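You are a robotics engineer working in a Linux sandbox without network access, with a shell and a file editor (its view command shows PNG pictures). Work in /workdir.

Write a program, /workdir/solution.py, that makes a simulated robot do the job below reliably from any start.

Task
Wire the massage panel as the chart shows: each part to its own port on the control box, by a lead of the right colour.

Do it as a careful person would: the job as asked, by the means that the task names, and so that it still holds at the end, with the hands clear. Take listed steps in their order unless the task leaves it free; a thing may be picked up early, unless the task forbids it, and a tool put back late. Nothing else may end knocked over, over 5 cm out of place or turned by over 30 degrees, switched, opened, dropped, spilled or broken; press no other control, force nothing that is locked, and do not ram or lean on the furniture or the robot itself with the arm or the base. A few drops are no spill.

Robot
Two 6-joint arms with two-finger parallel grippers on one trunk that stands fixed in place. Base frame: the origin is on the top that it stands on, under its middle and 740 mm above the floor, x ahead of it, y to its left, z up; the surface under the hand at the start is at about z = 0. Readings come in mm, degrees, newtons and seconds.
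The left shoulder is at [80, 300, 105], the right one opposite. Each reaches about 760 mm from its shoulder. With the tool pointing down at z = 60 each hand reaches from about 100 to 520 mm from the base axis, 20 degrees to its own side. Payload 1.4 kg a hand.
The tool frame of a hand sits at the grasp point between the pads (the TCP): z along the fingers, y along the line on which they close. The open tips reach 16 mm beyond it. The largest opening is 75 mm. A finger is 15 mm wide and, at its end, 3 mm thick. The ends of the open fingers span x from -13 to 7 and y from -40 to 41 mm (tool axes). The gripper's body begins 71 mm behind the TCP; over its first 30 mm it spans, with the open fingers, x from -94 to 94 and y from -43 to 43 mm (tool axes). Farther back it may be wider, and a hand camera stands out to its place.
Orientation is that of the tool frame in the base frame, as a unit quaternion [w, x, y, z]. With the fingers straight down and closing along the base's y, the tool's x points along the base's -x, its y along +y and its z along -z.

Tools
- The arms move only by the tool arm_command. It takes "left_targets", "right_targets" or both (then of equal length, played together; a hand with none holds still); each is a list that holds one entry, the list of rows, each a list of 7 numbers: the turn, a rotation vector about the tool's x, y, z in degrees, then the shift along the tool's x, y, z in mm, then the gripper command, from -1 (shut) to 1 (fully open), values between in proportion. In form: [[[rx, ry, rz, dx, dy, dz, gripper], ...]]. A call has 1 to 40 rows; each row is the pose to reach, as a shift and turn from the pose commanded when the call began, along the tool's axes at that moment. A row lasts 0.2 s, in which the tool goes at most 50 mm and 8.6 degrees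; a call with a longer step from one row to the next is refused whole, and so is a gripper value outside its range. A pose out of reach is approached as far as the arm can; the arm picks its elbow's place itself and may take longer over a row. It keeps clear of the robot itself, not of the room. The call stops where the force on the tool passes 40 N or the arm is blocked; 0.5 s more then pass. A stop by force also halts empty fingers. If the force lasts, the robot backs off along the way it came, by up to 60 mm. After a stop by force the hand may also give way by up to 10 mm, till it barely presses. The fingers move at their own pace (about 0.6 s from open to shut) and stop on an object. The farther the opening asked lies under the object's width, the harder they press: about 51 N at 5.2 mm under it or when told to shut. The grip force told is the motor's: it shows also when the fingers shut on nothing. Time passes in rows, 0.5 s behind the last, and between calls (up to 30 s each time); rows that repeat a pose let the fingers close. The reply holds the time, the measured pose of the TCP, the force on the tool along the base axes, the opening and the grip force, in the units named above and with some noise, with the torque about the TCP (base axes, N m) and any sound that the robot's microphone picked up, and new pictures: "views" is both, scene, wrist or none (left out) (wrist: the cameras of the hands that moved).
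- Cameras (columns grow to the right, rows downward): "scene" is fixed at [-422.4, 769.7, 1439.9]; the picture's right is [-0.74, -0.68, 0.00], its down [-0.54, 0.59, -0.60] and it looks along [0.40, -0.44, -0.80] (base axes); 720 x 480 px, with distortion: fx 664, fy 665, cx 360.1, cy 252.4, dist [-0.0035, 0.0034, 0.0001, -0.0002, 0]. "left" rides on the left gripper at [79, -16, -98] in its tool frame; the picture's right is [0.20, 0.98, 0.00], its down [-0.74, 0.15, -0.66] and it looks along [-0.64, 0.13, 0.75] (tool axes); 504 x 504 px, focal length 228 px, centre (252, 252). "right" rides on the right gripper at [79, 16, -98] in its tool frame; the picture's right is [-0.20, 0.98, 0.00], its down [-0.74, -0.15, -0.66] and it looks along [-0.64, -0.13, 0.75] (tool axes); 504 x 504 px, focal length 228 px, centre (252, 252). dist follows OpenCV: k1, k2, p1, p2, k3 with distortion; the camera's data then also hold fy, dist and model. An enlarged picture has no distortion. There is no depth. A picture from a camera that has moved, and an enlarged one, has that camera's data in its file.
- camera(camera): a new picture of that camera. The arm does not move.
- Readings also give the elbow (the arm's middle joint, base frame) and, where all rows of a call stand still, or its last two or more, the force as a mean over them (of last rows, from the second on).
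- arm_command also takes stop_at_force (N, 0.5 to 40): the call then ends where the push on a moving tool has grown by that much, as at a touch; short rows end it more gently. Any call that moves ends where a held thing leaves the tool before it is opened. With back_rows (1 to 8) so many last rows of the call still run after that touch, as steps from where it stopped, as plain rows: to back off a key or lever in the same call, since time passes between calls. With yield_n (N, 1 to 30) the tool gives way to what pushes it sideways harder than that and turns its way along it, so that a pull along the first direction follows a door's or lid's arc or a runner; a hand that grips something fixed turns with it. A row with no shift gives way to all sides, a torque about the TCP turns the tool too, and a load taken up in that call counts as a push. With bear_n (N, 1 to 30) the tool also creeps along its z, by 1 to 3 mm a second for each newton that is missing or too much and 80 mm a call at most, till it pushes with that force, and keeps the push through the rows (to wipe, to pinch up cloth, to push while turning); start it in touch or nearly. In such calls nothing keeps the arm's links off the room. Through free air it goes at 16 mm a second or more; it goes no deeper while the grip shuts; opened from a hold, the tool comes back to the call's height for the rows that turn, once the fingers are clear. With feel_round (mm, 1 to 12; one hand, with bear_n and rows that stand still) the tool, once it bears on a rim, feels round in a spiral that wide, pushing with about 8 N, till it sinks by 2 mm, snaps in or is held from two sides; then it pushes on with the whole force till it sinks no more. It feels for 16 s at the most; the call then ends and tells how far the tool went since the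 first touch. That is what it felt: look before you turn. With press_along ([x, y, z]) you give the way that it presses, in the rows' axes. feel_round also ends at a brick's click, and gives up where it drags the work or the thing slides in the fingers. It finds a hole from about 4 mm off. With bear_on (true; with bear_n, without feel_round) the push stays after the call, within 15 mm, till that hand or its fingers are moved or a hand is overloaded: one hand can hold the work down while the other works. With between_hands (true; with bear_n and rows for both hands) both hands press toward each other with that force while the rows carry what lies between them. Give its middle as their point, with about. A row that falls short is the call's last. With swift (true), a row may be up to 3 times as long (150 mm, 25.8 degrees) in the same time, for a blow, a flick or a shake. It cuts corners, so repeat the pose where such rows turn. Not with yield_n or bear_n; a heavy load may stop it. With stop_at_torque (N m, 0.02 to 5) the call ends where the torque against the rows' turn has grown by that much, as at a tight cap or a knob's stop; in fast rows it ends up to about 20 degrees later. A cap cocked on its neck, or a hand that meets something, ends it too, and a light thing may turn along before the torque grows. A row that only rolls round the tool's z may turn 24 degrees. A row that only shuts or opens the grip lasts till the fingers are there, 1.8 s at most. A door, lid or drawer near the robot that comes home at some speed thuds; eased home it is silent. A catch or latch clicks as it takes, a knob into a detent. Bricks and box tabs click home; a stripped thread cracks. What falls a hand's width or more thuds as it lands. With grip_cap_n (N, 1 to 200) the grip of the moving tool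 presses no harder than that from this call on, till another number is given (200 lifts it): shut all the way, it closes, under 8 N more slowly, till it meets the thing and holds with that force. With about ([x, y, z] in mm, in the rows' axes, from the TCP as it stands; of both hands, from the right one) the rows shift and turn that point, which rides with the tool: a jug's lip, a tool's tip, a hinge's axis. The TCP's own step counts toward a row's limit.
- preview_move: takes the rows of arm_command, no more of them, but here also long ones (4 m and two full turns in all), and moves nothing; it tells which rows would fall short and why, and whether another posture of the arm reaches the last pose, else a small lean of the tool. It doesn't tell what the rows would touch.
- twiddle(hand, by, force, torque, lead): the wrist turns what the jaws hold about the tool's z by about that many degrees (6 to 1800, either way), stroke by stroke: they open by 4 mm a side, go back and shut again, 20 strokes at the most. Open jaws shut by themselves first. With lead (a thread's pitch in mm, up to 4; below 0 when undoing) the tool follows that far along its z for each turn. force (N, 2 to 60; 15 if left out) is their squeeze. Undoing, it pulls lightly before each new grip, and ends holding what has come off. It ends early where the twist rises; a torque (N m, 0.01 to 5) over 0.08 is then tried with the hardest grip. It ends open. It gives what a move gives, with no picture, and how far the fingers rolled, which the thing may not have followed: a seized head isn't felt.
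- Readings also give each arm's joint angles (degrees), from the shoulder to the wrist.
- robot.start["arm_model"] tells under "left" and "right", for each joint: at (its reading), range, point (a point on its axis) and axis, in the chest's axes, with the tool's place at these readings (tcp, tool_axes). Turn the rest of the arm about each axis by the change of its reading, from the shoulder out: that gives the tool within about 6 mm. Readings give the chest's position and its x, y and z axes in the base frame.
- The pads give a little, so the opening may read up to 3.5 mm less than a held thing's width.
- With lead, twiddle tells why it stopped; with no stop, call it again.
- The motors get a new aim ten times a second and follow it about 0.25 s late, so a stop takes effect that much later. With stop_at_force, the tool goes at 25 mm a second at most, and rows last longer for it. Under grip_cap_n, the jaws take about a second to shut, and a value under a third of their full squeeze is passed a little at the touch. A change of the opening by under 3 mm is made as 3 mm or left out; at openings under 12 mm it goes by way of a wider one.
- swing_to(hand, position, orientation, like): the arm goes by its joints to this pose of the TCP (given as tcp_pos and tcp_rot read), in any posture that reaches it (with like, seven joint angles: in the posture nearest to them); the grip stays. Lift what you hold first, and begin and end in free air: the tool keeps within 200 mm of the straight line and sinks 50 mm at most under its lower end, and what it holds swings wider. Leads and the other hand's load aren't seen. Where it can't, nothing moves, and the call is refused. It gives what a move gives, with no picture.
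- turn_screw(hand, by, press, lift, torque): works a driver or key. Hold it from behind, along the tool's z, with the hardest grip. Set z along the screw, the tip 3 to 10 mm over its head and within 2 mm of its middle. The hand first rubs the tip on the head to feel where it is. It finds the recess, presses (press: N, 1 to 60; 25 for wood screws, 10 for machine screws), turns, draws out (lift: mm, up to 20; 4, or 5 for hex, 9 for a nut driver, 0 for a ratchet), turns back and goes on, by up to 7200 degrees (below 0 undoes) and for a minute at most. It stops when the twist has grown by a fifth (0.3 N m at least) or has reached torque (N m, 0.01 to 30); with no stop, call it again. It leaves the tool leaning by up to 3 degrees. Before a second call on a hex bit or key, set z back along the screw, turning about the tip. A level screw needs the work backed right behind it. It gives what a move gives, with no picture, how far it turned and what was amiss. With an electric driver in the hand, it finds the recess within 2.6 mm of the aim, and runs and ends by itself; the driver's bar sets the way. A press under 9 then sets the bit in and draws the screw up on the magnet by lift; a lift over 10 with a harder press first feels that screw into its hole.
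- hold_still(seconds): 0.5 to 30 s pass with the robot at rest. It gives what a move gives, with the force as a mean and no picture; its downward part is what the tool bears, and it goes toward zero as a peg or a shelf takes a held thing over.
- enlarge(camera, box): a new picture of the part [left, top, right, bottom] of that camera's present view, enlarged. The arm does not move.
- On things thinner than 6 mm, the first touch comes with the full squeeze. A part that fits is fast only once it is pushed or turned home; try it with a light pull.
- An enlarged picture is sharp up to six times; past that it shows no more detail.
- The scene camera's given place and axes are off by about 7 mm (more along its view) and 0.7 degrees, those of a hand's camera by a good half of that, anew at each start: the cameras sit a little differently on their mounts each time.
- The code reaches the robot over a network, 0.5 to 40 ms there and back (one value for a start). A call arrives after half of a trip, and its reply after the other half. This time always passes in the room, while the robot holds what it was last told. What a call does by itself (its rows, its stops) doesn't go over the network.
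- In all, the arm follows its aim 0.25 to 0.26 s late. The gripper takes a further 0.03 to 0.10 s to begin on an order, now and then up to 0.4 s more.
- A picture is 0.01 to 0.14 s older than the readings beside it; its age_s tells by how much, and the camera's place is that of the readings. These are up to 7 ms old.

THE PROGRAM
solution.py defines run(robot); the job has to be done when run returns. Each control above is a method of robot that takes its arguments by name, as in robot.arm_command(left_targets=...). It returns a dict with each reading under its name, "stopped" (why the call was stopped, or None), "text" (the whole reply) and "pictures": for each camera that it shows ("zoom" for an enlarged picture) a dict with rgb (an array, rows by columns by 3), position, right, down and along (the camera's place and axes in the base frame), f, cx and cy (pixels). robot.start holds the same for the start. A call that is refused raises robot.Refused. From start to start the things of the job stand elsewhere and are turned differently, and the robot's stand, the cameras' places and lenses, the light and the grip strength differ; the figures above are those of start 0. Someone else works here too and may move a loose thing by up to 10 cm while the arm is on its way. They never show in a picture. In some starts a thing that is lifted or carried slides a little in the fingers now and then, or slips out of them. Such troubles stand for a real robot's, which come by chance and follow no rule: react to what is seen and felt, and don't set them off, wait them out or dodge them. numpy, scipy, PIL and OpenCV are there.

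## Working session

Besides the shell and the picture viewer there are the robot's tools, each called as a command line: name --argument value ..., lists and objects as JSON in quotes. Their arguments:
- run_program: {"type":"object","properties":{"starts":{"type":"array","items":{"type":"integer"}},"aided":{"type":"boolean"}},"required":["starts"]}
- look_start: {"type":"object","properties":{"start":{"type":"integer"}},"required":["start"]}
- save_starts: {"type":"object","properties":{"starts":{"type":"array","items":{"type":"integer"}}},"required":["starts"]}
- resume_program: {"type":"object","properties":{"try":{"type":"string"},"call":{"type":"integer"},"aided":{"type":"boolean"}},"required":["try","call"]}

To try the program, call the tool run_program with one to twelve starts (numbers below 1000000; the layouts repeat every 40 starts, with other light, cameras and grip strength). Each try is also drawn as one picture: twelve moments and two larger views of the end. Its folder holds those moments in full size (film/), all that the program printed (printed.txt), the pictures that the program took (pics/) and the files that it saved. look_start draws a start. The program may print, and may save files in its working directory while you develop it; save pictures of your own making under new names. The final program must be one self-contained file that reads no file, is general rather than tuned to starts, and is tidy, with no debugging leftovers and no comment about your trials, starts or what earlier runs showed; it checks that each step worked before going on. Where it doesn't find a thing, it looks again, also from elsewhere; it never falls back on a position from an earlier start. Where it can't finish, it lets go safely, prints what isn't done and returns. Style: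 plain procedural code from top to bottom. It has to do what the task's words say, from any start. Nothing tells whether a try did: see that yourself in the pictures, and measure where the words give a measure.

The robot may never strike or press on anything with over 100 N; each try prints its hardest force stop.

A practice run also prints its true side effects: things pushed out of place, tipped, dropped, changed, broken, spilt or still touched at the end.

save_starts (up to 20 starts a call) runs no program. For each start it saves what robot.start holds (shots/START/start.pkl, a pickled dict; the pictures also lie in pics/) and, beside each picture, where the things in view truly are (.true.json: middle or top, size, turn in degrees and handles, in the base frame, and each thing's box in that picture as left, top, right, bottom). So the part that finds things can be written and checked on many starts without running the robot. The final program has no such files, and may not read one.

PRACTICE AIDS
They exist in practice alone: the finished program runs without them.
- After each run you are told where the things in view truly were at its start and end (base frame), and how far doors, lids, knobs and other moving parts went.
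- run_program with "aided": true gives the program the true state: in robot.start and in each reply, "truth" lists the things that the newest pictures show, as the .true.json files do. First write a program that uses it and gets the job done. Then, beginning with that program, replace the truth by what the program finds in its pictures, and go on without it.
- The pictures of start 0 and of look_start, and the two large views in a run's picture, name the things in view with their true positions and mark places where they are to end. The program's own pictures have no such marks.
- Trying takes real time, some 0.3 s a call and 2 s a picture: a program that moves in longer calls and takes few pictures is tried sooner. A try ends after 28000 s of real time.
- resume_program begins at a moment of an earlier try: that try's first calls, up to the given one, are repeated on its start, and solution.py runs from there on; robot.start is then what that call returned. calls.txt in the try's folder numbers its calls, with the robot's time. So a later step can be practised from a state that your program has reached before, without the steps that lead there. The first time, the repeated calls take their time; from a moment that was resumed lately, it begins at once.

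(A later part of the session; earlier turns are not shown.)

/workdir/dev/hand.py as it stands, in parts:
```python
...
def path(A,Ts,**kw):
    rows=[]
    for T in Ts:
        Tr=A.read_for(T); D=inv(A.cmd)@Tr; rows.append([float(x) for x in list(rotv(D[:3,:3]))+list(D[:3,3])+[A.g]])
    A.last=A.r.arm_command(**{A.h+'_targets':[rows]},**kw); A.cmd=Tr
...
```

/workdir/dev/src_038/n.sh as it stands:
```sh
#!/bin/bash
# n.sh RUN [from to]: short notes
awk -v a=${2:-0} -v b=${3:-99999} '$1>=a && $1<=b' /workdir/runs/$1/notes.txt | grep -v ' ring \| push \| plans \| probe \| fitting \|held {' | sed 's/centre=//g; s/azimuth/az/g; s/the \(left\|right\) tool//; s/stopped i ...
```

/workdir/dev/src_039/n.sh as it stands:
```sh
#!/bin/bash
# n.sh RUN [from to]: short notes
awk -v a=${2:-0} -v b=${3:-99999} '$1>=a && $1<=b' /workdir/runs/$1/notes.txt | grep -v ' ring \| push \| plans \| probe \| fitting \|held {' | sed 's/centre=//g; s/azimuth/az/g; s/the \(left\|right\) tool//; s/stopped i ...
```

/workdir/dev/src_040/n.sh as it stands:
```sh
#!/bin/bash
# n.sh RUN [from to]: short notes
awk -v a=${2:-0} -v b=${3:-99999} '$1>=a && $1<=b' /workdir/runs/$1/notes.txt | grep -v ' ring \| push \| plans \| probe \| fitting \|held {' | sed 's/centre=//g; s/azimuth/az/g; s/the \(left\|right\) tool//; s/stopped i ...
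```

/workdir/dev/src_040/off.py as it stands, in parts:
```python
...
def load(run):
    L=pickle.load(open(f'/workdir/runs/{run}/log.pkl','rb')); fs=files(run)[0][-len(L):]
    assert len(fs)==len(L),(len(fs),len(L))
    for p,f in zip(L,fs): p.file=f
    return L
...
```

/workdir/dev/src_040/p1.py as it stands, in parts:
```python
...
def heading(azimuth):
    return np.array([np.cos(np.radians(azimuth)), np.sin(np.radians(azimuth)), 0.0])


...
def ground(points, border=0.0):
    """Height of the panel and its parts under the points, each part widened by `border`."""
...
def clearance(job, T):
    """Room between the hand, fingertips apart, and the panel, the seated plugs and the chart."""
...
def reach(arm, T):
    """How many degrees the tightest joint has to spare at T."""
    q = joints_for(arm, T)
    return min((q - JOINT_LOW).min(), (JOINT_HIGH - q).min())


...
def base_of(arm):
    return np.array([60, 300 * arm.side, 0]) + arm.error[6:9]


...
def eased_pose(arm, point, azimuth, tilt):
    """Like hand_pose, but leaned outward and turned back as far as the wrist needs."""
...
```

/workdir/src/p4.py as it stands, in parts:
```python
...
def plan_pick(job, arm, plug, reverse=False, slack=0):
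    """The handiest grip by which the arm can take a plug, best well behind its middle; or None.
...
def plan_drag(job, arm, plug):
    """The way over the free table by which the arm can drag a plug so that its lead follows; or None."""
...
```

```bash
cd /workdir/src && cat p2.py; cat w.py cp.py
```

```text
# ---------------------------------------------------------------- pictures

def camera_pose(data):
    u, _, v = np.linalg.svd(np.stack([data["right"], data["down"], data["along"]], axis=1))
    return pose(u @ v, data["position"])


def true_mount(arm, error):
    return pose(from_rotvec(error[9:12]) @ arm.mount[:3, :3], arm.mount[:3, 3] + error[12:15])


def take_picture(arm, around=None, zoom=1.0):
    """A picture of the hand's camera, enlarged around a point if one is given."""
    if around is None:
        data = arm.robot.camera(camera=arm.name)["pictures"][arm.name]
    else:
        size = arm.lens["rgb"].shape[0]
        x, y, z = apply(invert(tool_now(arm) @ true_mount(arm, arm.error)), around)
        middle = np.array([arm.lens["cx"], arm.lens["cy"]]) + arm.lens["f"] * np.array([x, y]) / z
        width = int(size / zoom)
        left, top = (int(v) for v in np.clip(middle - width / 2, 0, size - width))
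        box = [left, top, left + width, top + width]
        data = arm.robot.enlarge(camera=arm.name, box=box)["pictures"]["zoom"]
    joints = inverse(camera_pose(data) @ invert(arm.mount), arm.side)
    tool = true_pose(arm, joints, arm.error)
    return SimpleNamespace(rgb=np.asarray(data["rgb"], np.float32), f=data["f"], joints=joints,
                           centre=np.array([data["cx"], data["cy"]]) - .5, tool=tool,
                           camera=tool @ true_mount(arm, arm.error))


def project(picture, points, camera=None):
    p = apply(invert(picture.camera if camera is None else camera), points)
    return picture.centre + picture.f * p[..., :2] / np.maximum(p[..., 2:], 1e-3)


def on_level(picture, pixels, z):
    """The places at height z that the pixels show."""
    xy = (np.asarray(pixels, float) - picture.centre) / picture.f
    rays = np.concatenate([xy, np.ones_like(xy[..., :1])], axis=-1) @ picture.camera[:3, :3].T
    eye = picture.camera[:3, 3]
    return eye + rays * (z - eye[2]) / np.minimum(rays[..., 2:], -1e-3)


def sample(picture, image, points):
    pixels = project(picture, points).astype(np.float32).clip(-9, 9999)
    return cv2.remap(image, pixels, None, cv2.INTER_LINEAR, borderMode=cv2.BORDER_REPLICATE)


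def top_view(picture, corner, size, grain):
    """The picture as seen from above on the level of `corner`; rows run along x."""
    x, y = np.mgrid[0:size[0]:grain, 0:size[1]:grain]
    pixels = project(picture, np.stack([x, y, 0 * x], axis=-1) + corner).astype(np.float32)
    return cv2.remap(picture.rgb, pixels.clip(-9, 9999), None, cv2.INTER_CUBIC)


def features(picture, blur):
    """Per pixel, the log of the brightness, of red over blue, and of green over the other two."""
    smooth = cv2.GaussianBlur(picture.rgb, (0, 0), blur)
    red, green, blue = np.log(smooth + 8).transpose(2, 0, 1)
    return np.dstack([np.log(smooth.max(axis=2) + 8), red - blue, green - (red + blue) / 2])


def climb(score, start, spread, rounds=12, tries=250):
    """The best parameters near `start`, by sampling ever closer around the best ones."""
    noise = np.random.default_rng(0).standard_normal((rounds, tries, len(start)))
    middle, shape = np.array(start, float), np.diag(np.array(spread, float))
    for draws in noise:
        guesses = middle + draws @ shape.T
        best = guesses[np.argsort(-score(guesses))[:tries // 8]]
        away = best - middle
        shape = np.linalg.cholesky(.8 * away.T @ away / len(best) + .2 * shape @ shape.T)
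        middle = best.mean(axis=0)
    return middle, score(middle[None])[0]


def stance_for(place, azimuth, tilt, held):
    """The stance that has the tool's point `held` at `place`."""
    return apply(hand_pose(place, azimuth, tilt, held), PAD), azimuth, tilt


def viewing(arm, target, distance, azimuth, tilt, past=(40, 0, 25)):
    """The stance in which the camera sees the target beyond the tool's point `past`."""
    eye = arm.mount[:3, 3]
    return stance_for(target, azimuth, tilt, eye + distance * unit(past - eye))


# ---------------------------------------------------------------- panel and calibration

def find_holes(picture, middle, size):
    """Places of the empty sockets around `middle`: dark holes in a ring on white."""
    grain, half = .5, 21
    corner = at_height(np.asarray(middle[:2]) - np.asarray(size) / 2, SOCKET_TOP)
    view = top_view(picture, corner, size, grain)
    offsets = np.mgrid[-half:half + 1, -half:half + 1]
    out = np.hypot(*offsets) * grain
    pattern = (1 - (out < 2.6) - .5 * (abs(out - 7.5) < 1)).astype(np.float32)
    match = cv2.matchTemplate(view.min(axis=2), cv2.GaussianBlur(pattern, (0, 0), 1.5),
                              cv2.TM_CCOEFF_NORMED)
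    bright, holes = view.max(axis=2), []
    for peak in np.argwhere((match == cv2.dilate(match, np.ones((15, 15)))) & (match > .6)):
        centre = peak + float(half)
        for _ in range(4):
            patch = cv2.getRectSubPix(bright, out.shape, (centre[1], centre[0]))
            white = np.median(patch[abs(out - 5.1) < .6])
            weight = np.clip(.8 * white - patch, 0, None) * (out < 4.6)
            centre += (offsets * weight).sum(axis=(1, 2)) / (weight.sum() + 1e-6)
        if patch[half, half] < .75 * white and np.percentile(patch[abs(out - 4.8) < .4], 8) > .7 * white:
            holes.append(corner + [*(centre * grain), 0])
    return np.array(holes).reshape(-1, 3)


def find_ring(picture, socket):
    """Where the picture shows a socket, by the ring around it, which may be partly hidden."""
    image = np.log(cv2.GaussianBlur(picture.rgb.min(axis=2), (0, 0), 1.5) + 8)
    spokes = np.array([heading(azimuth) for azimuth in range(0, 360, 6)])
    centre = socket
    for width, grain in ((9, .4), (.6, .1)):
        centres = centre + np.pad(np.mgrid[-width:width:grain, -width:width:grain].reshape(2, -1).T,
                                  ((0, 0), (0, 1)))
        inner, first, second, outer = (sample(picture, image, centres[:, None] + radius * spokes)
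                                       for radius in (6.25, 7.1, 8.3, 9.15))
        edges = np.minimum(inner - first, outer - second).clip(0)
        scores = (edges / (edges + .2)).mean(axis=1)
        centre = centres[scores.argmax()]
    note('   ring',centre-socket,scores.max())
    return centre if scores.max() > .15 else socket


def find_motor(picture, motor):
    """Where the picture shows a motor, by the rim of its white top on the side away from the camera."""
    image = np.log(cv2.GaussianBlur(picture.rgb.min(axis=2), (0, 0), 1.5) + 8)
    away = azimuth_of(motor - picture.camera[:3, 3])
    spokes = np.array([heading(away + swing) for swing in range(-90, 91, 6)])
    centre = motor
    for width, grain in ((24, 1), (1.5, .25)):
        centres = centre + np.pad(np.mgrid[-width:width:grain, -width:width:grain].reshape(2, -1).T,
                                  ((0, 0), (0, 1)))
        inner, outer = (sample(picture, image, centres[:, None] + (MOTOR_RADIUS + out) * spokes)
                        for out in (-1.2, 1.2))
        scores = np.tanh(2 * (inner - outer)).mean(axis=1)
        centre = centres[scores.argmax()]
    note('   rim',centre-motor,scores.max())
    return centre if scores.max() > .3 else motor


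def white_rims():
    """Points around the panel's white blocks and their outward normals, as complex numbers."""
    rims = []
    for middle, half, radius, _ in BLOCKS[1:]:
        for way in np.exp(1j * np.radians(np.arange(5, 360, 10))):
            if radius:
                rims.append((complex(*middle) + radius * way, way))
            else:
                across, along = abs(way.real), abs(way.imag)
                normal = np.sign(way.real) if across > along else 1j * np.sign(way.imag)
                rims.append((complex(*middle) + complex(half[0] * way.real, half[1] * way.imag)
                             / max(across, along), normal))
    return np.array(rims).T


def find_panel_shift(picture):
    """How far the panel has been shifted and turned, by the outlines of its white blocks, and the fit."""
    rims, normals = white_rims()
    eye = complex(*picture.camera[:2, 3])

    def score(x, image, slack):
        turned = np.exp(1j * np.radians(x[:, 2:]))
        points, outward = x[:, :1] + 1j * x[:, 1:2] + turned * rims, turned * normals
        z = np.where(((eye - points) / outward).real > 0, PANEL_TOP + 2, SOCKET_TOP)
        inner, outer = (sample(picture, image, np.stack([p.real, p.imag, z], axis=-1))
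                        for p in (points - slack * outward, points + slack * outward))
        return np.tanh(2 * (inner - outer)).mean(axis=1)

    coarse, fine = (np.log(cv2.GaussianBlur(picture.rgb.min(axis=2), (0, 0), blur) + 8) for blur in (2.5, .7))
    guesses = np.mgrid[-112:113:8., -112:113:8., -42:43:6.].reshape(3, -1).T
    best = guesses[score(guesses, coarse, 8).argmax()]
    best, _ = climb(lambda x: score(x, coarse, 4), best, [5, 5, 3], 8)
    return climb(lambda x: score(x, fine, 1.5), best, [2, 2, 1], 8)


def camera_from_sockets(picture, holes):
    """The camera's pose in the panel's frame and the number of sockets that agree on it."""
    if len(holes) < 5:
        return None, 0
    seen, known = holes[:, 0] + 1j * holes[:, 1], SOCKETS[:, 0] + 1j * SOCKETS[:, 1]
    a, b, c, d = np.indices((len(seen), len(seen), len(known), len(known))).reshape(4, -1)
    with np.errstate(all="ignore"):
        scale = (seen[a] - seen[b]) / (known[c] - known[d])
    fits = (a < b) & (abs(scale - 1) < .25) & (abs(known[c] - known[d]) > 50)
    placed = seen[a[fits], None] + scale[fits, None] * (known - known[c[fits], None])
    misses = abs(placed[:, :, None] - seen)
    pixels, best = project(picture, holes), (None, 0)
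    for guess in np.argsort(-np.exp(-(misses.min(axis=2) / 5) ** 2).sum(axis=1))[:4]:
        used, partner = misses[guess].min(axis=1) < 6, misses[guess].argmin(axis=1)
        start = picture.camera[:3, 3] + (SOCKETS - holes[partner])[used].mean(axis=0)
        x = np.zeros(6)

        def camera(x):
            return pose(from_rotvec(x[:3]) @ picture.camera[:3, :3], start + x[3:])

        def residual(x):
            off = project(picture, SOCKETS[used], camera(x)) - pixels[partner[used]]
            return np.r_[off.ravel() / .2, x[:3] / 3, x[3:] / 15]

        for limit in (6, 3, 1):
            if used.sum() >= 4:
                x = least_squares(residual, x, loss="soft_l1").x
                off = np.linalg.norm(project(picture, SOCKETS, camera(x))[:, None] - pixels, axis=2)
                used, partner = off.min(axis=1) < limit, off.argmin(axis=1)
        if used.sum() > best[1]:
            best = camera(x), used.sum()
    return best


def fit_errors(arm):
    """Fit the arm's errors to all its views of the panel and of its own fingertips."""
    def residual(error):
        parts, mount = [(error - arm.usual) / ERROR_SPREAD], true_mount(arm, error)
        for joints, camera in arm.views:
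            off = invert(camera) @ true_pose(arm, joints, error) @ mount
            parts += [(apply(off, 170 * UP) - 170 * UP) / .6, to_rotvec(off[:3, :3]) / .25]
        for point, ray in arm.fingertips:
            p = apply(invert(mount), point)
            parts.append((p[:2] - ray * p[2]) / .15)
        return np.concatenate(parts)

    arm.error = least_squares(residual, arm.error, loss="soft_l1", x_scale=ERROR_SPREAD).x


def learn_from_panel(arm):
    picture = take_picture(arm)
    camera, count = camera_from_sockets(picture, find_holes(picture, (0, 0), (320, 420)))
    if count >= 7:
        arm.views.append((picture.joints, camera))
        fit_errors(arm)


def learn_from_fingertips(arm):
    """Find the fingertips in the picture, each opening serving as the other's background."""
    shots, found, offsets = [], [], []
    for gap in (50, 20):
        set_gap(arm, gap)
        picture = take_picture(arm, apply(tool_now(arm), PAD), 3)
        shots.append((reading(arm, "finger_gap"), picture,
                      cv2.GaussianBlur(picture.rgb.max(axis=2), (0, 0), 1)))
    for (gap, picture, image), (_, _, behind) in zip(shots, shots[::-1]):
        for side in (-1, 1):
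            tip = np.array([4.3, side * (gap / 2 + 1.6), 16])
            expected, below = project(picture, apply(picture.tool, [tip, tip - 10 * UP]))
            near = np.hypot(*(np.indices(image.shape)[::-1] - expected[:, None, None])) < 50
            changed = near & (image < .8 * behind)
            if changed.sum() < 150:
                return False
            finger = changed & (image < .5 * (behind + np.median(image[changed])))
            finger = cv2.morphologyEx(finger.astype(np.uint8), cv2.MORPH_OPEN, np.ones((3, 3)))
            _, labels, stats, _ = cv2.connectedComponentsWithStats(finger)
            if len(stats) < 2:
                return False
            pixels = np.argwhere(labels == 1 + stats[1:, 4].argmax())[:, ::-1]
            along = unit(expected - below)
            depth = pixels @ along
            end = pixels[depth > depth.max() - 4].mean(axis=0)
            end += along * (depth.max() - end @ along)
            found.append((tip, (end - picture.centre) / picture.f))
            offsets.append(end - expected)
    if np.ptp(offsets, axis=0).max() > 14:
        return False
    arm.fingertips = found
    arm.table = np.median(features(picture, 2)[:len(image) // 2], axis=(0, 1))
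    fit_errors(arm)
    return True


def find_panel(job):
    """Look over the table for the pattern of sockets, and make the panel's frame the world's."""
    for x, y, arm in product((390, 300), (80, 380), job.arms):
        take_turn(job, arm)
        target = np.array([x, y * arm.side, SOCKET_TOP])
        azimuth = azimuth_of(base_of(arm) - target)
        travel(arm, viewing(arm, target, 270, azimuth, 15))
        picture = take_picture(arm)
        camera, count = camera_from_sockets(picture, find_holes(picture, target, (500, 600)))
        if count >= 8:
            shift = -apply(picture.camera @ invert(camera), SOCKET_TOP * UP)[:2]
            for each in job.arms:
                each.usual[6:8] = each.error[6:8] = shift
            arm.views.append((picture.joints, camera))
            fit_errors(arm)
            return True
    return False


def calibrate(job, arm):
    """Learn an arm's errors by looking at the panel from several sides."""
    base = base_of(arm)
    if span(base, (0, 0)) > 600:
        return False
    take_turn(job, arm)
    target = 30 * unit(base) + SOCKET_TOP * UP
    for swing, tilt, distance in ((0, 10, 240), (-55, 30, 230), (-100, 10, 210), (-50, -5, 190),
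                                  (10, 30, 220), (55, 0, 200), (100, 20, 220)):
        azimuth = azimuth_of(base) + swing
        travel(arm, viewing(arm, target, distance, azimuth, tilt), 130)
        learn_from_panel(arm)
    for x, y in ((-150, 290), (-60, 290), (-210, 60), (-210, 200), (0, 330)):
        table = np.array([x, y * np.sign(base[1]), 0])
        azimuth = azimuth_of(base - table)
        travel(arm, viewing(arm, table, 260, azimuth, -10, PAD), 130)
        if learn_from_fingertips(arm):
            return len(arm.views) >= 3
    return False


exec(open('/workdir/src/off.py').read())
# w.py cols size RUN:call,call ...
cols,size=map(int,sys.argv[1:3]); ims=[]
def circ(im,p,c,r):
    P=np.array([c+r*heading(a) for a in range(0,360,10)])
    if apply(invert(p.camera),P)[:,2].min()>20: cv2.polylines(im,[(project(p,P)*16).clip(-1e5,1e5).astype('i4')],True,(255,0,255),1,cv2.LINE_AA,4)
for spec in sys.argv[3:]:
    run,calls=spec.split(':'); run=glob.glob(f'/workdir/runs/{run}')[0].split('/')[-1]
    calls=[c for x in calls.split(',') for c in (range(int(x.split('-')[0]),int(x.split('-')[-1])+1))]
    for p in load(run):
        if p.call not in calls: continue
        im=bgr(p)
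        if hasattr(p,'held'): draw(im,p,p.held[0],apply(p.tool,p.held[2]),p.tool[:3,:3]@held_axis(p.held[3]))
        if hasattr(p,'found'):
            for q in p.found[4]: draw(im,p,p.found[0],q.centre,plug_axis(q.azimuth,q.pitch))
        for m in MOTORS: circ(im,p,m,MOTOR_RADIUS)
        for s in SOCKETS: circ(im,p,s,7.7)
        im=cv2.resize(im,(size,size),interpolation=cv2.INTER_AREA); cv2.putText(im,f'{run[9:]} {p.call} {p.by[:8]}',(4,16),0,.5,(0,255,255),1); ims.append(im)
while len(ims)%cols: ims.append(0*ims[0])
cv2.imwrite('/workdir/pics/m.png',np.vstack([np.hstack(ims[i:i+cols]) for i in range(0,len(ims),cols)]))
import sys,glob,cv2,numpy as np
# cp.py RUN cols size call... : upper middle part of overview pictures
run,cols,size=sys.argv[1],int(sys.argv[2]),int(sys.argv[3]); ims=[]
for n in map(int,sys.argv[4:]):
    f=glob.glob(f'/workdir/runs/{run}/pics/{n:03d}_*.png')[0]
    im=cv2.imread(f)[0:270,40:460]; im=cv2.resize(im,(size,size*270//420),interpolation=cv2.INTER_CUBIC); im=(255*(im/255)**.8).astype('u1'); cv2.putText(im,str(n),(3,14),0,.5,(0,255,255),1); ims.append(im)
while len(ims)%cols: ims.append(0*ims[0])
cv2.imwrite('/workdir/pics/m.png',np.vstack([np.hstack(ims[i:i+cols]) for i in range(0,len(ims),cols)]))
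```

```bash
cd /workdir/src && ./n.sh 041_start76 720 810; python3 w.py 4 400 041_start76:721-807
```

```text
721 panel (0.7 0.4) -0.00 0.54
721 ===== M4 0 t 1038.7
723  look left (-170.0 290.0 6.0) []
727  look right (-170.0 -290.0 6.0) [{(-223.1 -273.4 6.0) az=176.0 pitch=-3.3 roll=0 fit=0.78}]
730  look left (-170.0 145.0 6.0) []
733  look right (-170.0 -145.0 6.0) []
736  look left (-50.0 320.0 6.0) []
739  look right (-50.0 -320.0 6.0) [{(56.7 -250.7 6.0) az=4.9 pitch=2.9 roll=0 fit=0.57}]
742  look left (80.0 300.0 6.0) []
745  look right (80.0 -300.0 6.0) [{(58.5 -249.4 5.9) az=8.4 pitch=2.0 roll=0 fit=0.73}]
748  look left (-40.0 130.0 6.0) [{(31.7 78.8 15.8) az=323.0 pitch=1.9 roll=0 fit=0.63}]
751  look right (-40.0 -130.0 6.0) [{(-100.3 -5.9 16.2) az=161.8 pitch=-0.80 roll=0 fit=0.64} {(60.9 -247.8 5.8) az=6.0 pitch=0.69 roll=0 fit=0.59} {(-106.2 -26.1 43.9) az=36.5 pitch=15.7 roll=0 fit=0
754  look left (80.0 120.0 6.0) [{(78.0 149.7 42.0) az=178.1 pitch=-2.6 roll=0 fit=0.57} {(7.9 22.8 42.4) az=130.2 pitch=2.5 roll=0 fit=0.56}]
757  look right (80.0 -120.0 6.0) [{(78.2 -145.9 42.6) az=189.4 pitch=-3.6 roll=0 fit=0.69}]
757 TROUBLE no grey lead is in reach
763 panel (-0.0 -0.4) 0.02 0.58
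763 ===== M4 0 t 1140.3
765  look left (-212.1 325.4 6.0) []
769  look right (-212.1 -254.6 6.0) [{(-222.6 -273.0 5.2) az=175.8 pitch=-0.58 roll=0 fit=0.75}]
772  look left (-212.1 180.4 6.0) []
776  look right (-212.1 -109.6 6.0) []
780  look left (-92.1 355.4 6.0) []
783  look right (-92.1 -284.6 6.0) []
786  look left (37.9 335.4 6.0) []
789  look right (37.9 -264.6 6.0) [{(58.7 -249.6 6.3) az=6.5 pitch=2.0 roll=0 fit=0.70} {(78.9 -144.8 41.3) az=208.9 pitch=2.9 roll=0 fit=0.67}]
792  look left (-82.1 165.4 6.0) []
795  look right (-82.1 -94.6 6.0) [{(60.3 -246.8 6.4) az=7.5 pitch=2.2 roll=0 fit=0.61}]
798  look left (37.9 155.4 6.0) [{(76.2 150.3 42.3) az=169.8 pitch=0.54 roll=0 fit=0.63}]
801  look right (37.9 -84.6 6.0) [{(80.3 -148.0 42.8) az=182.3 pitch=5.4 roll=0 fit=0.67} {(-112.0 -23.5 44.4) az=138.4 pitch=15.9 roll=0 fit=0.61}]
801 TROUBLE no grey lead is in reach
807 panel (-0.5 -0.5) -0.07 0.56
807 ===== M4 0 t 1244.0
```

View /workdir/pics/m.png

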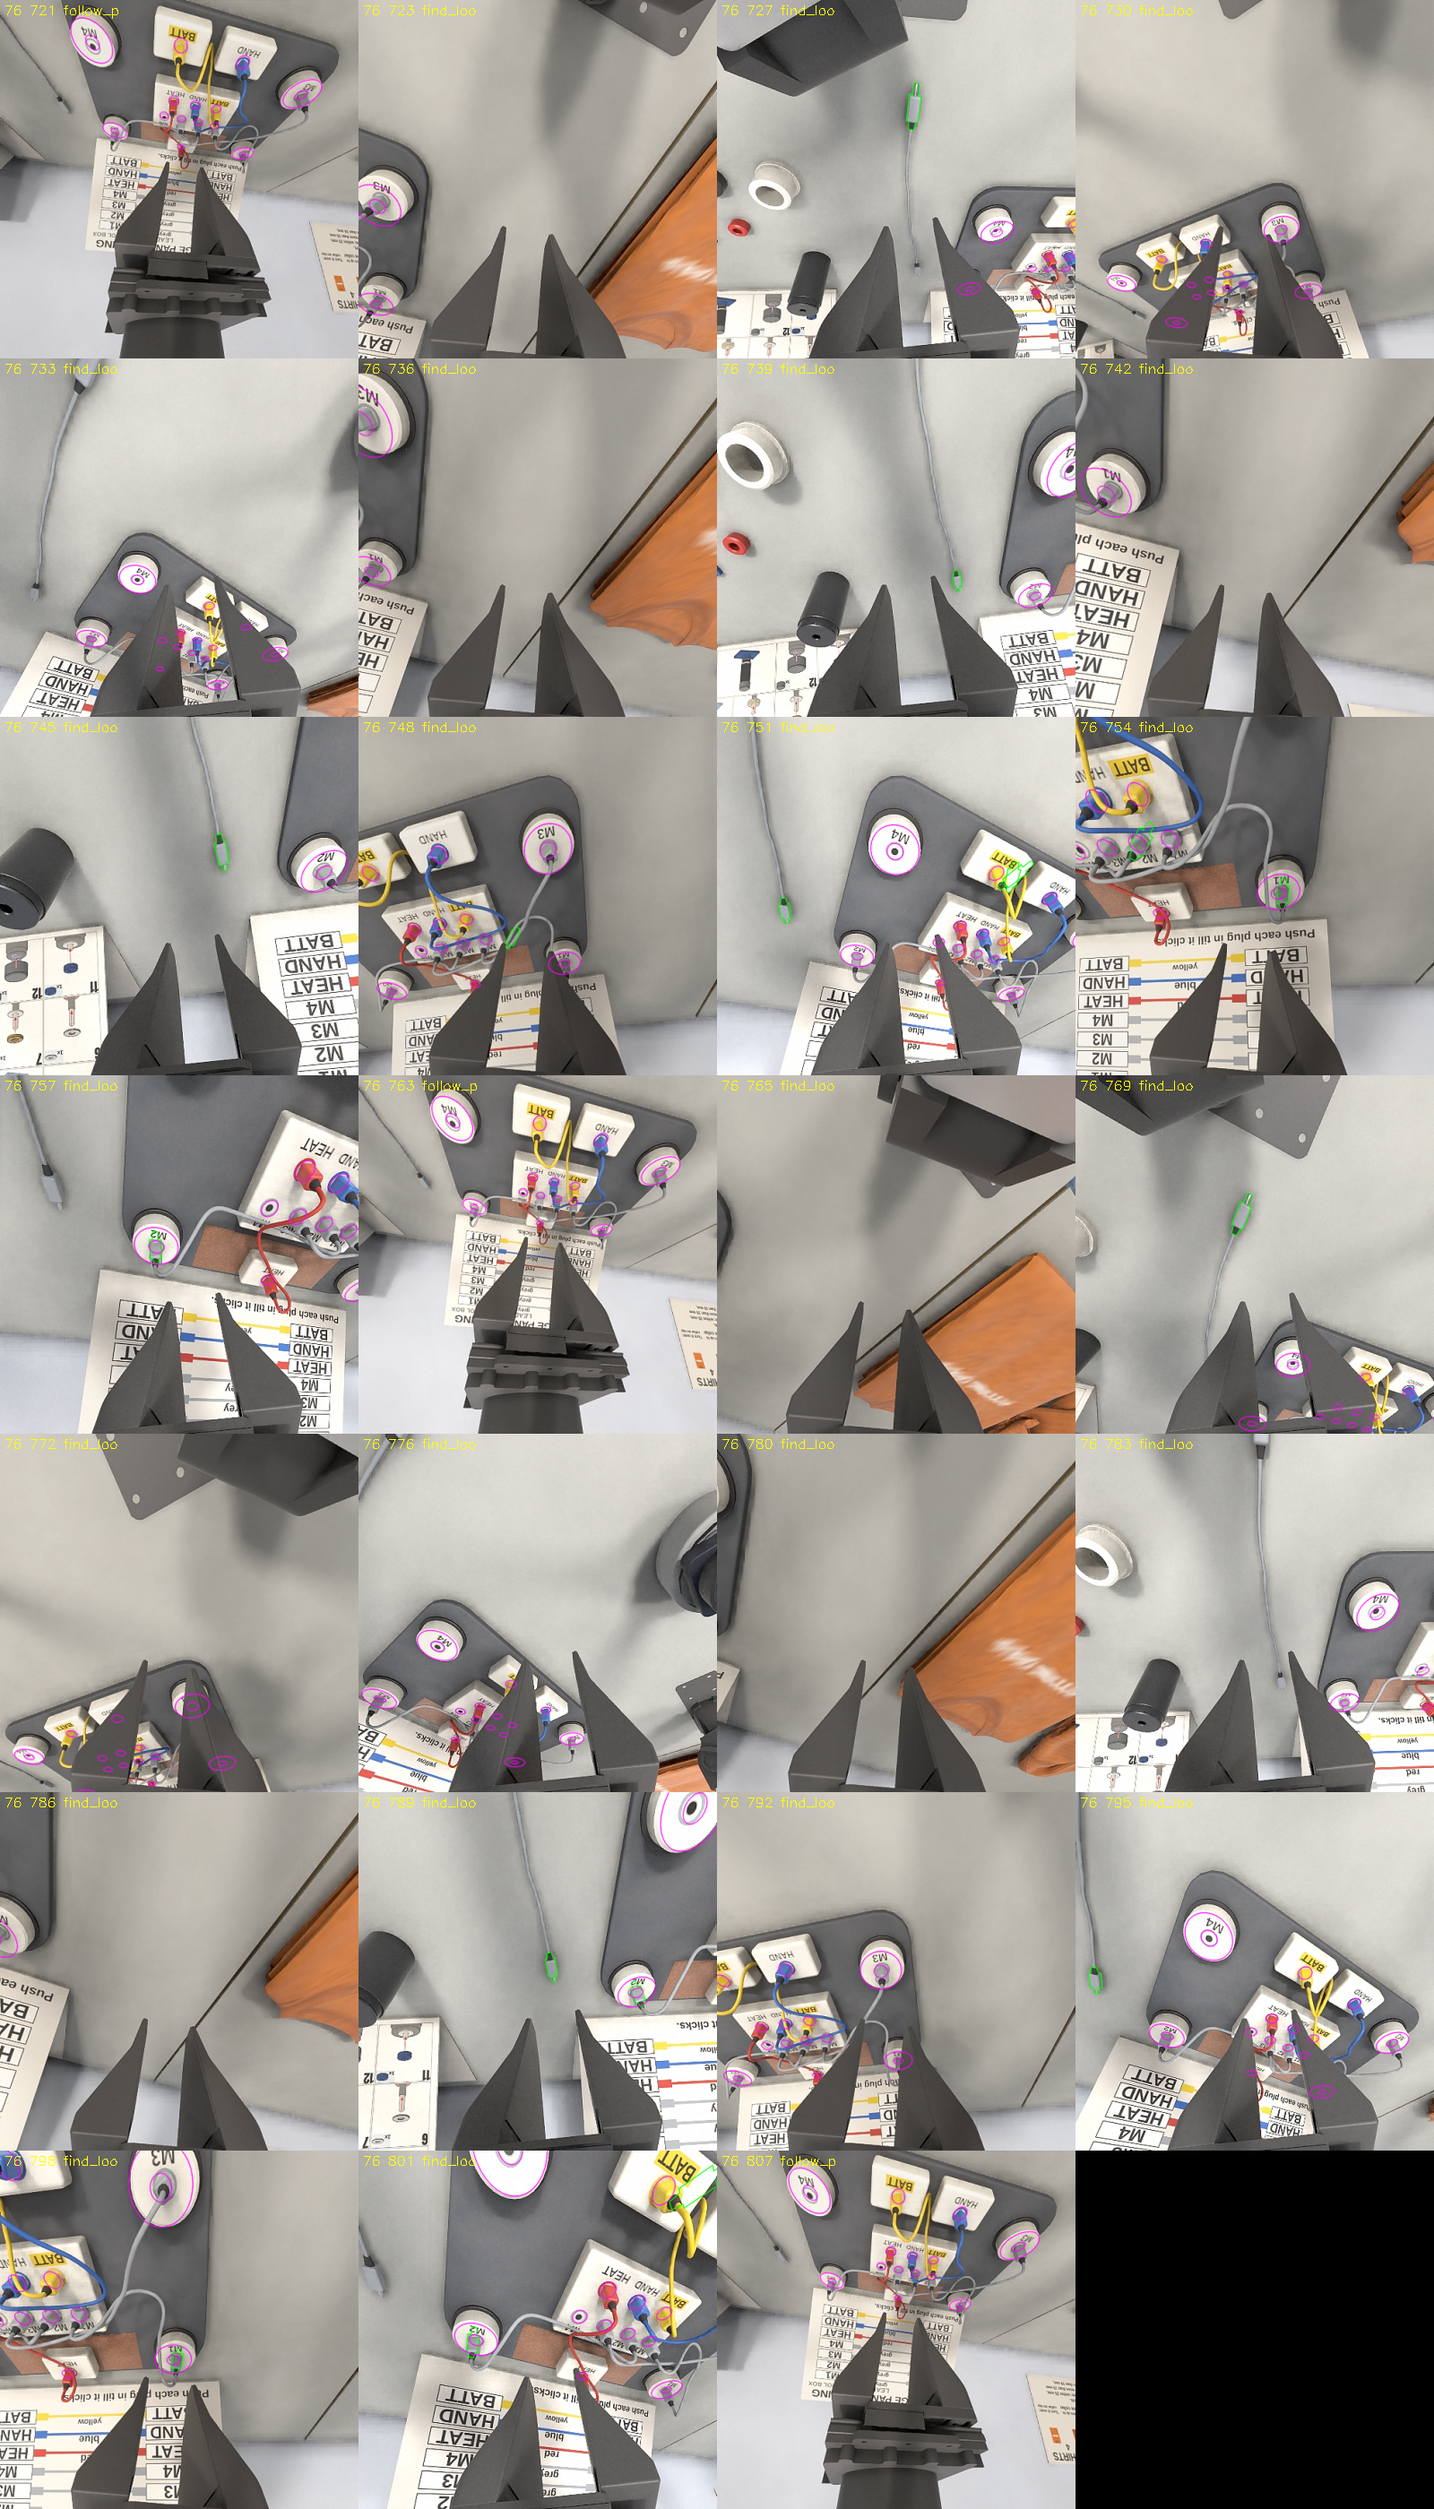

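```bash
cd /workdir/src && cat off.py | head -40; cat > q8.py <<'E'
exec(open('/workdir/src/off.py').read())
job=pickle.load(open('/workdir/runs/041_start76/job721.pkl','rb'))
arm=job.arms[1]; print(base_of(arm),arm.error)
near=SimpleNamespace(colour='grey',centre=np.array([-223.1,-273.4,6.]),azimuth=176,pitch=-3.3,fit=.78)
far=SimpleNamespace(colour='grey',centre=np.array([58.5,-249.4,6.]),azimuth=8.4,pitch=2,fit=.73)
for s in range(5): print(s,plan_pick(job,arm,near,slack=s), plan_pick(job,arm,far,slack=s), plan_pick(job,arm,far,True,slack=s))
print(plan_drag(job,arm,far))
grip=plan_pick(job,arm,far,True)
for swing in (0,20,-20,40,-40,60,-60,80,-80):
    way=(60+swing**2/80)*heading(far.azimuth+swing); path=far.centre+np.outer([.3,.65,1],way)
    print(swing,path[-1],ground(path[-1],25),ground(path,22),[round(clearance(job,eased_pose(arm,p,grip.azimuth,grip.tilt)),1) for p in path])
E
python3 q8.py
```

```text
import sys,glob,pickle,os
sys.path.insert(0,'/workdir/dev')
from mont import mont
for _f in ('p1','p2','p3','p4'):
    if os.path.exists(f'/workdir/src/{_f}.py'): exec(compile(open(f'/workdir/src/{_f}.py').read(),_f,'exec'))
def note(*a): pass
np.set_printoptions(precision=2, suppress=True, linewidth=170)
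def files(run):
    import json
    fs=sorted((f for f in glob.glob(f'/workdir/runs/{run}/pics/*.png') if '/000_' not in f),key=lambda f:int(f.split('/')[-1].split('_')[0]))
    scene=[f for f in fs if 'scene' in f or cv2.imread(f).shape[:2]!=(504,504)]
    return [f for f in fs if f not in scene],[f for f in scene if 'zoom' in f]
def load(run):
    L=pickle.load(open(f'/workdir/runs/{run}/log.pkl','rb')); fs=files(run)[0][-len(L):]
    assert len(fs)==len(L),(len(fs),len(L))
    for p,f in zip(L,fs): p.file=f
    return L
def px(p):
    p.rgb=cv2.imread(p.file)[...,::-1].astype('f4'); return p
def bgr(p): return np.ascontiguousarray((255*(px(p).rgb[...,::-1]/255)**.8).astype('u1'))
def fake(p): return SimpleNamespace(name=p.arm,reply={p.arm+'_finger_gap':p.gap},table=getattr(p,'table',None),mount=p.mount,error=p.error)
def draw(im,p,colour,c,axis,col=(0,255,0)):
    n=unit(np.cross(axis,c-p.camera[:3,3])); r=PINS[colour][1]; t=nose(colour)
    h=[(t,r*.6),(t-2,r),(12,r),(12,6),(-12,6),(-12,3.6),(-20,2.5)]
    P=[c+s*axis+u*n for s,u in h]+[c+s*axis-u*n for s,u in h[::-1]]
    cv2.polylines(im,[(project(p,np.array(P))*16).astype('i4')],True,col,1,cv2.LINE_AA,4)
[-322.8  -332.11   -2.96] [  -0.01    0.05   -0.19    0.04    0.54   -3.04 -382.8   -32.11   -2.96   -0.3     0.03    0.05    2.24    2.96   -6.67]
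0 None None namespace(cost=72.0, point=array([  57.51, -249.55,    6.03]), azimuth=188.4, tilt=10, gap=28.0, back=1)
1 None None namespace(cost=72.0, point=array([  57.51, -249.55,    6.03]), azimuth=188.4, tilt=10, gap=28.0, back=1)
2 None None namespace(cost=72.0, point=array([  57.51, -249.55,    6.03]), azimuth=188.4, tilt=10, gap=28.0, back=1)
3 None None namespace(cost=72.0, point=array([  57.51, -249.55,    6.03]), azimuth=188.4, tilt=10, gap=28.0, back=1)
4 None None namespace(cost=72.0, point=array([  57.51, -249.55,    6.03]), azimuth=188.4, tilt=10, gap=28.0, back=1)
None
0 [ 117.86 -240.64    6.  ] 0.0 [0. 0. 0.] [np.float64(8.8), np.float64(-12.0), np.float64(-31.1)]
20 [ 115.68 -218.48    6.  ] 0.0 [0. 0. 0.] [np.float64(8.2), np.float64(-10.6), np.float64(-30.6)]
-20 [ 122.17 -262.47    6.  ] 0.0 [0. 0. 0.] [np.float64(7.5), np.float64(-13.8), np.float64(-16.2)]
40 [ 111.61 -189.58    6.  ] 10.0 [ 0.  0. 10.] [np.float64(9.4), np.float64(-9.2), np.float64(-27.8)]
-40 [ 126.64 -291.32    6.  ] 0.0 [0. 0. 0.] [np.float64(6.2), np.float64(-2.0), np.float64(12.7)]
60 [  97.15 -151.77    6.  ] 36.0 [ 0. 36. 36.] [np.float64(13.7), np.float64(-11.6), np.float64(-22.3)]
-60 [ 123.72 -331.69    6.  ] 0.0 [0. 0. 0.] [np.float64(7.0), np.float64(24.3), np.float64(24.4)]
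80 [  62.41 -109.45    6.  ] 36.0 [ 0. 36. 36.] [np.float64(14.4), np.float64(-11.6), np.float64(-11.6)]
-80 [ 102.69 -382.24    6.  ] 0.0 [0. 0. 0.] [np.float64(17.5), np.float64(24.4), np.float64(24.4)]
```

```bash
cd /workdir/src && cat >> q8.py <<'E'
for tilt in (10,20,30,35,40):
  for L in (60,40):
    for swing in (0,-20):
        way=(L+swing**2/80)*heading(far.azimuth+swing); path=far.centre+np.outer([0,.3,.65,1],way)
        Ts=[eased_pose(arm,p,grip.azimuth,tilt) for p in path]
        print(tilt,L,swing,[round(float(clearance(job,T)),1) for T in Ts],[round(float(-np.degrees(np.arcsin(T[2,0]))),0) for T in Ts],[round(float(reach(arm,T)),0) for T in Ts])
E
python3 q8.py | tail -20; grep -h -A3 "DRAW OUT" ../runs/0{3[5-9],41}*/notes.txt | cut -c1-200 | grep "DRAW" ; grep -l "DRAW OUT" ../runs/0{3[5-9],41}*/notes.txt
```

```text
10 60 0 [24.4, 8.8, -12.0, -31.1] [10.0, 10.0, 10.0, 10.0] [39.0, 37.0, 34.0, 30.0]
10 60 -20 [24.4, 7.5, -13.8, -16.2] [10.0, 10.0, 10.0, 10.0] [39.0, 37.0, 34.0, 30.0]
10 40 0 [24.4, 13.4, 0.9, -13.0] [10.0, 10.0, 10.0, 10.0] [39.0, 37.0, 36.0, 34.0]
10 40 -20 [24.4, 13.4, -2.1, -13.3] [10.0, 10.0, 10.0, 10.0] [39.0, 37.0, 35.0, 33.0]
20 60 0 [22.0, 22.0, 4.0, -16.8] [20.0, 20.0, 20.0, 20.0] [54.0, 52.0, 50.0, 48.0]
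20 60 -20 [22.0, 22.0, 1.2, -7.2] [20.0, 20.0, 20.0, 20.0] [54.0, 52.0, 50.0, 48.0]
20 40 0 [22.0, 22.0, 16.8, 3.0] [20.0, 20.0, 20.0, 20.0] [54.0, 53.0, 51.0, 50.0]
20 40 -20 [22.0, 22.0, 13.9, -1.5] [20.0, 20.0, 20.0, 20.0] [54.0, 53.0, 51.0, 50.0]
30 60 0 [19.0, 19.0, 19.0, 0.8] [30.0, 30.0, 30.0, 30.0] [56.0, 61.0, 66.0, 64.0]
30 60 -20 [19.0, 19.0, 18.8, -3.5] [30.0, 30.0, 30.0, 30.0] [56.0, 61.0, 66.0, 64.0]
30 40 0 [19.0, 19.0, 19.0, 19.0] [30.0, 30.0, 30.0, 30.0] [56.0, 59.0, 63.0, 66.0]
30 40 -20 [19.0, 19.0, 19.0, 16.1] [30.0, 30.0, 30.0, 30.0] [56.0, 59.0, 63.0, 66.0]
35 60 0 [17.3, 17.3, 17.3, 10.1] [35.0, 35.0, 35.0, 35.0] [50.0, 54.0, 60.0, 65.0]
35 60 -20 [17.3, 17.3, 17.3, 5.8] [35.0, 35.0, 35.0, 35.0] [50.0, 54.0, 60.0, 65.0]
35 40 0 [17.3, 17.3, 17.3, 17.3] [35.0, 35.0, 35.0, 35.0] [50.0, 53.0, 56.0, 60.0]
35 40 -20 [17.3, 17.3, 17.3, 17.3] [35.0, 35.0, 35.0, 35.0] [50.0, 53.0, 57.0, 60.0]
40 60 0 [15.6, 15.6, 15.6, 15.6] [40.0, 40.0, 40.0, 40.0] [44.0, 48.0, 54.0, 59.0]
40 60 -20 [15.6, 15.6, 15.6, 15.3] [40.0, 40.0, 40.0, 40.0] [44.0, 48.0, 54.0, 59.0]
40 40 0 [15.6, 15.6, 15.6, 15.6] [40.0, 40.0, 40.0, 40.0] [44.0, 47.0, 50.0, 54.0]
40 40 -20 [15.6, 15.6, 15.6, 15.6] [40.0, 40.0, 40.0, 40.0] [44.0, 47.0, 51.0, 54.0]
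746 DRAW OUT {centre=(61.9 -343.7 6.0) azimuth=355.5 pitch=2.2 roll=0 fit=0.67} (59.8 -4.8 0.0)
705 DRAW OUT {centre=(68.2 -334.5 6.0) azimuth=354.6 pitch=2.4 roll=0 fit=0.69} (59.7 -5.6 0.0)
746 DRAW OUT {centre=(67.6 -310.9 6.3) azimuth=3.1 pitch=3.4 roll=0 fit=0.72} (59.9 3.2 0.0)
623 DRAW OUT {centre=(53.1 218.4 5.8) azimuth=343.1 pitch=1.24 roll=0 fit=0.99} (63.3 124.9 0.0)
816 DRAW OUT {centre=(50.2 326.7 5.9) azimuth=359.7 pitch=2.1 roll=0 fit=0.72} (60.0 -0.3 0.0)
707 DRAW OUT {centre=(47.5 -346.1 6.1) azimuth=348.8 pitch=2.8 roll=0 fit=0.68} (58.9 -11.6 0.0)
726 DRAW OUT {centre=(64.0 -301.7 6.2) azimuth=7.9 pitch=3.1 roll=0 fit=0.79} (59.4 8.3 0.0)
803 DRAW OUT {centre=(77.0 -311.1 6.2) azimuth=7.6 pitch=2.2 roll=0 fit=0.74} (59.5 7.9 0.0)
727 DRAW OUT {centre=(56.6 -358.6 6.0) azimuth=347.5 pitch=1.5 roll=0 fit=0.74} (58.6 -13.0 0.0)
720 DRAW OUT {centre=(46.8 353.5 5.9) azimuth=12.4 pitch=0.71 roll=0 fit=0.69} (58.6 12.9 0.0)
796 DRAW OUT {centre=(50.5 296.2 6.5) azimuth=348.6 pitch=5.6 roll=0 fit=0.69} (64.3 9.7 0.0)
763 DRAW OUT {centre=(71.3 341.8 6.1) azimuth=16.6 pitch=2.1 roll=0 fit=0.67} (57.5 17.2 0.0)
737 DRAW OUT {centre=(44.3 350.3 6.2) azimuth=13.9 pitch=3.4 roll=0 fit=0.69} (58.2 14.4 0.0)
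735 DRAW OUT {centre=(68.3 -309.7 6.4) azimuth=4.3 pitch=4.1 roll=0 fit=0.70} (59.8 4.5 0.0)
726 DRAW OUT {centre=(76.2 -311.8 6.2) azimuth=5.0 pitch=2.2 roll=0 fit=0.71} (59.8 5.2 0.0)
739 DRAW OUT {centre=(61.4 -315.1 6.1) azimuth=2.4 pitch=2.1 roll=0 fit=0.79} (59.9 2.5 0.0)
776 DRAW OUT {centre=(60.8 -314.6 5.9) azimuth=3.0 pitch=2.1 roll=0 fit=0.75} (59.9 3.1 0.0)
758 DRAW OUT {centre=(58.2 -246.9 6.0) azimuth=10.8 pitch=2.1 roll=0 fit=0.77} (49.7 -130.9 0.0)
713 DRAW OUT {centre=(41.0 322.9 5.8) azimuth=4.0 pitch=1.03 roll=0 fit=0.70} (59.9 4.2 0.0)
885 DRAW OUT {centre=(60.4 -314.9 6.0) azimuth=2.4 pitch=2.5 roll=0 fit=0.71} (59.9 2.5 0.0)
../runs/036_start40/notes.txt
../runs/037_start20/notes.txt
../runs/037_start5/notes.txt
../runs/038_start12/notes.txt
../runs/038_start21/notes.txt
../runs/038_start22/notes.txt
../runs/038_start28/notes.txt
../runs/038_start8/notes.txt
../runs/039_start10/notes.txt
../runs/039_start109/notes.txt
../runs/039_start13/notes.txt
../runs/039_start16/notes.txt
../runs/039_start29/notes.txt
../runs/039_start45/notes.txt
../runs/039_start48/notes.txt
../runs/041_start114/notes.txt
../runs/041_start34/notes.txt
../runs/041_start36/notes.txt
../runs/041_start38/notes.txt
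../runs/041_start74/notes.txt
```

```bash
cd /workdir/src && cat q7.py; cat > q9.py <<'E'
import glob,re
rows=[]
for f in sorted(glob.glob('/workdir/runs/03[5-9]_*/notes.txt')+glob.glob('/workdir/runs/041_*/notes.txt')):
    L=open(f).read().split('\n')
    idx=[i for i,l in enumerate(L) if '=====' in l]+[len(L)]
    for a,b in zip(idx,idx[1:]):
        h=L[a].split()
        if h[3]!='1' or h[2] not in ('M2','M3'): continue
        seg=L[a:b]; pk=[l for l in seg if ' pick ' in l]
        if not pk: continue
        m=re.search(r'centre=\((\S+) (\S+) (\S+)\) azimuth=(\S+) pitch=(\S+) roll=(\S+) fit=(\S+)\} (.*)',pk[-1])
        g=re.search(r'azimuth=(\S+) tilt=(\S+) gap=(\S+) back=(\d)',m[8])
        pr=[re.search(r'probe \((\S+) (\S+) (\S+)\) \((\S+) (\S+) (\S+)\)',l) for l in seg if ' probe ' in l]
        gp=[l.split()[-2] for l in seg if ' gap ' in l]
        hd=[re.search(r'angle=(\S+) ahead=(\S+) fit=(\S+)\}',l) for l in seg if ' held ' in l][:2]
        tr=[l.split('TROUBLE')[1][:28] for l in seg if 'TROUBLE' in l]
        print(f.split('/')[3][1:].replace('_start','/'),h[0],h[2],m[1],m[2],m[3],'az',m[4][:3],'p',m[5],'r',m[6],'|',g and (g[2],g[4]),'dz',[p[3]+'/'+p[6][:3] for p in pr],gp,[x[2]+'/'+x[3] for x in hd[-1:]],*tr)
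E
python3 q9.py | grep M2 | tr -d "'" | cut -c1-190
```

```text
import glob,re,sys
rows=[]
for f in sorted(glob.glob('/workdir/runs/03[4-9]_start*/notes.txt')+glob.glob('/workdir/runs/04*_start*/notes.txt')):
    L=open(f).read().split('\n'); step=''; i=0
    for i,l in enumerate(L):
        if '=====' in l: step=' '.join(l.split()[2:4])
        if re.match(r'\d+   gap ',l) and not any('REGRIP' in x for x in L[i+1:i+3]):
            gaps=[float(l.split()[2])]; fits=[]; j=i+1
            while 'rolled' in L[j]: gaps.append(float(L[j].split()[4])); j+=1
            while ' held ' in L[j]:
                m=re.search(r'angle=(\S+) ahead=(\S+) fit=([-\d.]+)',L[j]); fits.append((float(m[3]),float(m[2]),float(m[1]))); j+=1
            out='?'; walls=0
            for k in range(j,len(L)):
                if ' rim ' in L[k]: walls+=.5
                if 'TROUBLE' in L[k]: out=L[k].split('TROUBLE ')[1][:32]; break
                if '=====' in L[k] or k==len(L)-1: out='ok'; break
            pk=[x for x in L[max(0,i-8):i] if ' pick ' in x]; pr=[x for x in L[max(0,i-3):i] if 'probe' in x]
            rows.append((f.split('/')[-2],l.split()[0],step,gaps,fits,out,walls,pk[-1] if pk else '',pr[-1] if pr else ''))
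print(len(rows),'picks; bad',sum(r[5]!='ok' for r in rows))
import numpy as np
for lo,hi in ((0,1.4),(1.4,1.7),(1.7,1.85),(1.85,2),(2,2.2),(2.2,4)):
    s=[r for r in rows if len(r[4])>1 and lo<=max(r[4][1:])[0]<hi]; print(lo,hi,len(s),'bad',sum(r[5]!='ok' for r in s),'rewall',sum(r[6]>1 for r in s))
print('rolled:')
for r in rows:
    if len(r[3])>1 or r[5]!='ok' or (r[4] and max(r[4])[0]<1.9):
        m=re.search(r'centre=\((.*?)\) azimuth=(\S+) pitch=(\S+) roll=(\S+)',r[7]); p=re.search(r'probe \((.*?)\)',r[8])
        print(r[0][:3],r[0][9:],r[1],r[2],m and m.groups(),p and p[1].split()[2],r[3],max(r[4]) if r[4] else '',r[5][4:26],r[6])Traceback (most recent call last):
  File "/workdir/src/q9.py", line 17, in <module>
    print(f.split('/')[3][1:].replace('_start','/'),h[0],h[2],m[1],m[2],m[3],'az',m[4][:3],'p',m[5],'r',m[6],'|',g and (g[2],g[4]),'dz',[p[3]+'/'+p[6][:3] for p in pr],gp,[x[2]+'/'+x[3] for x in hd[-1:]],*tr)
                                                                                                                                         ~^^^
TypeError: 'NoneType' object is not subscriptable
```

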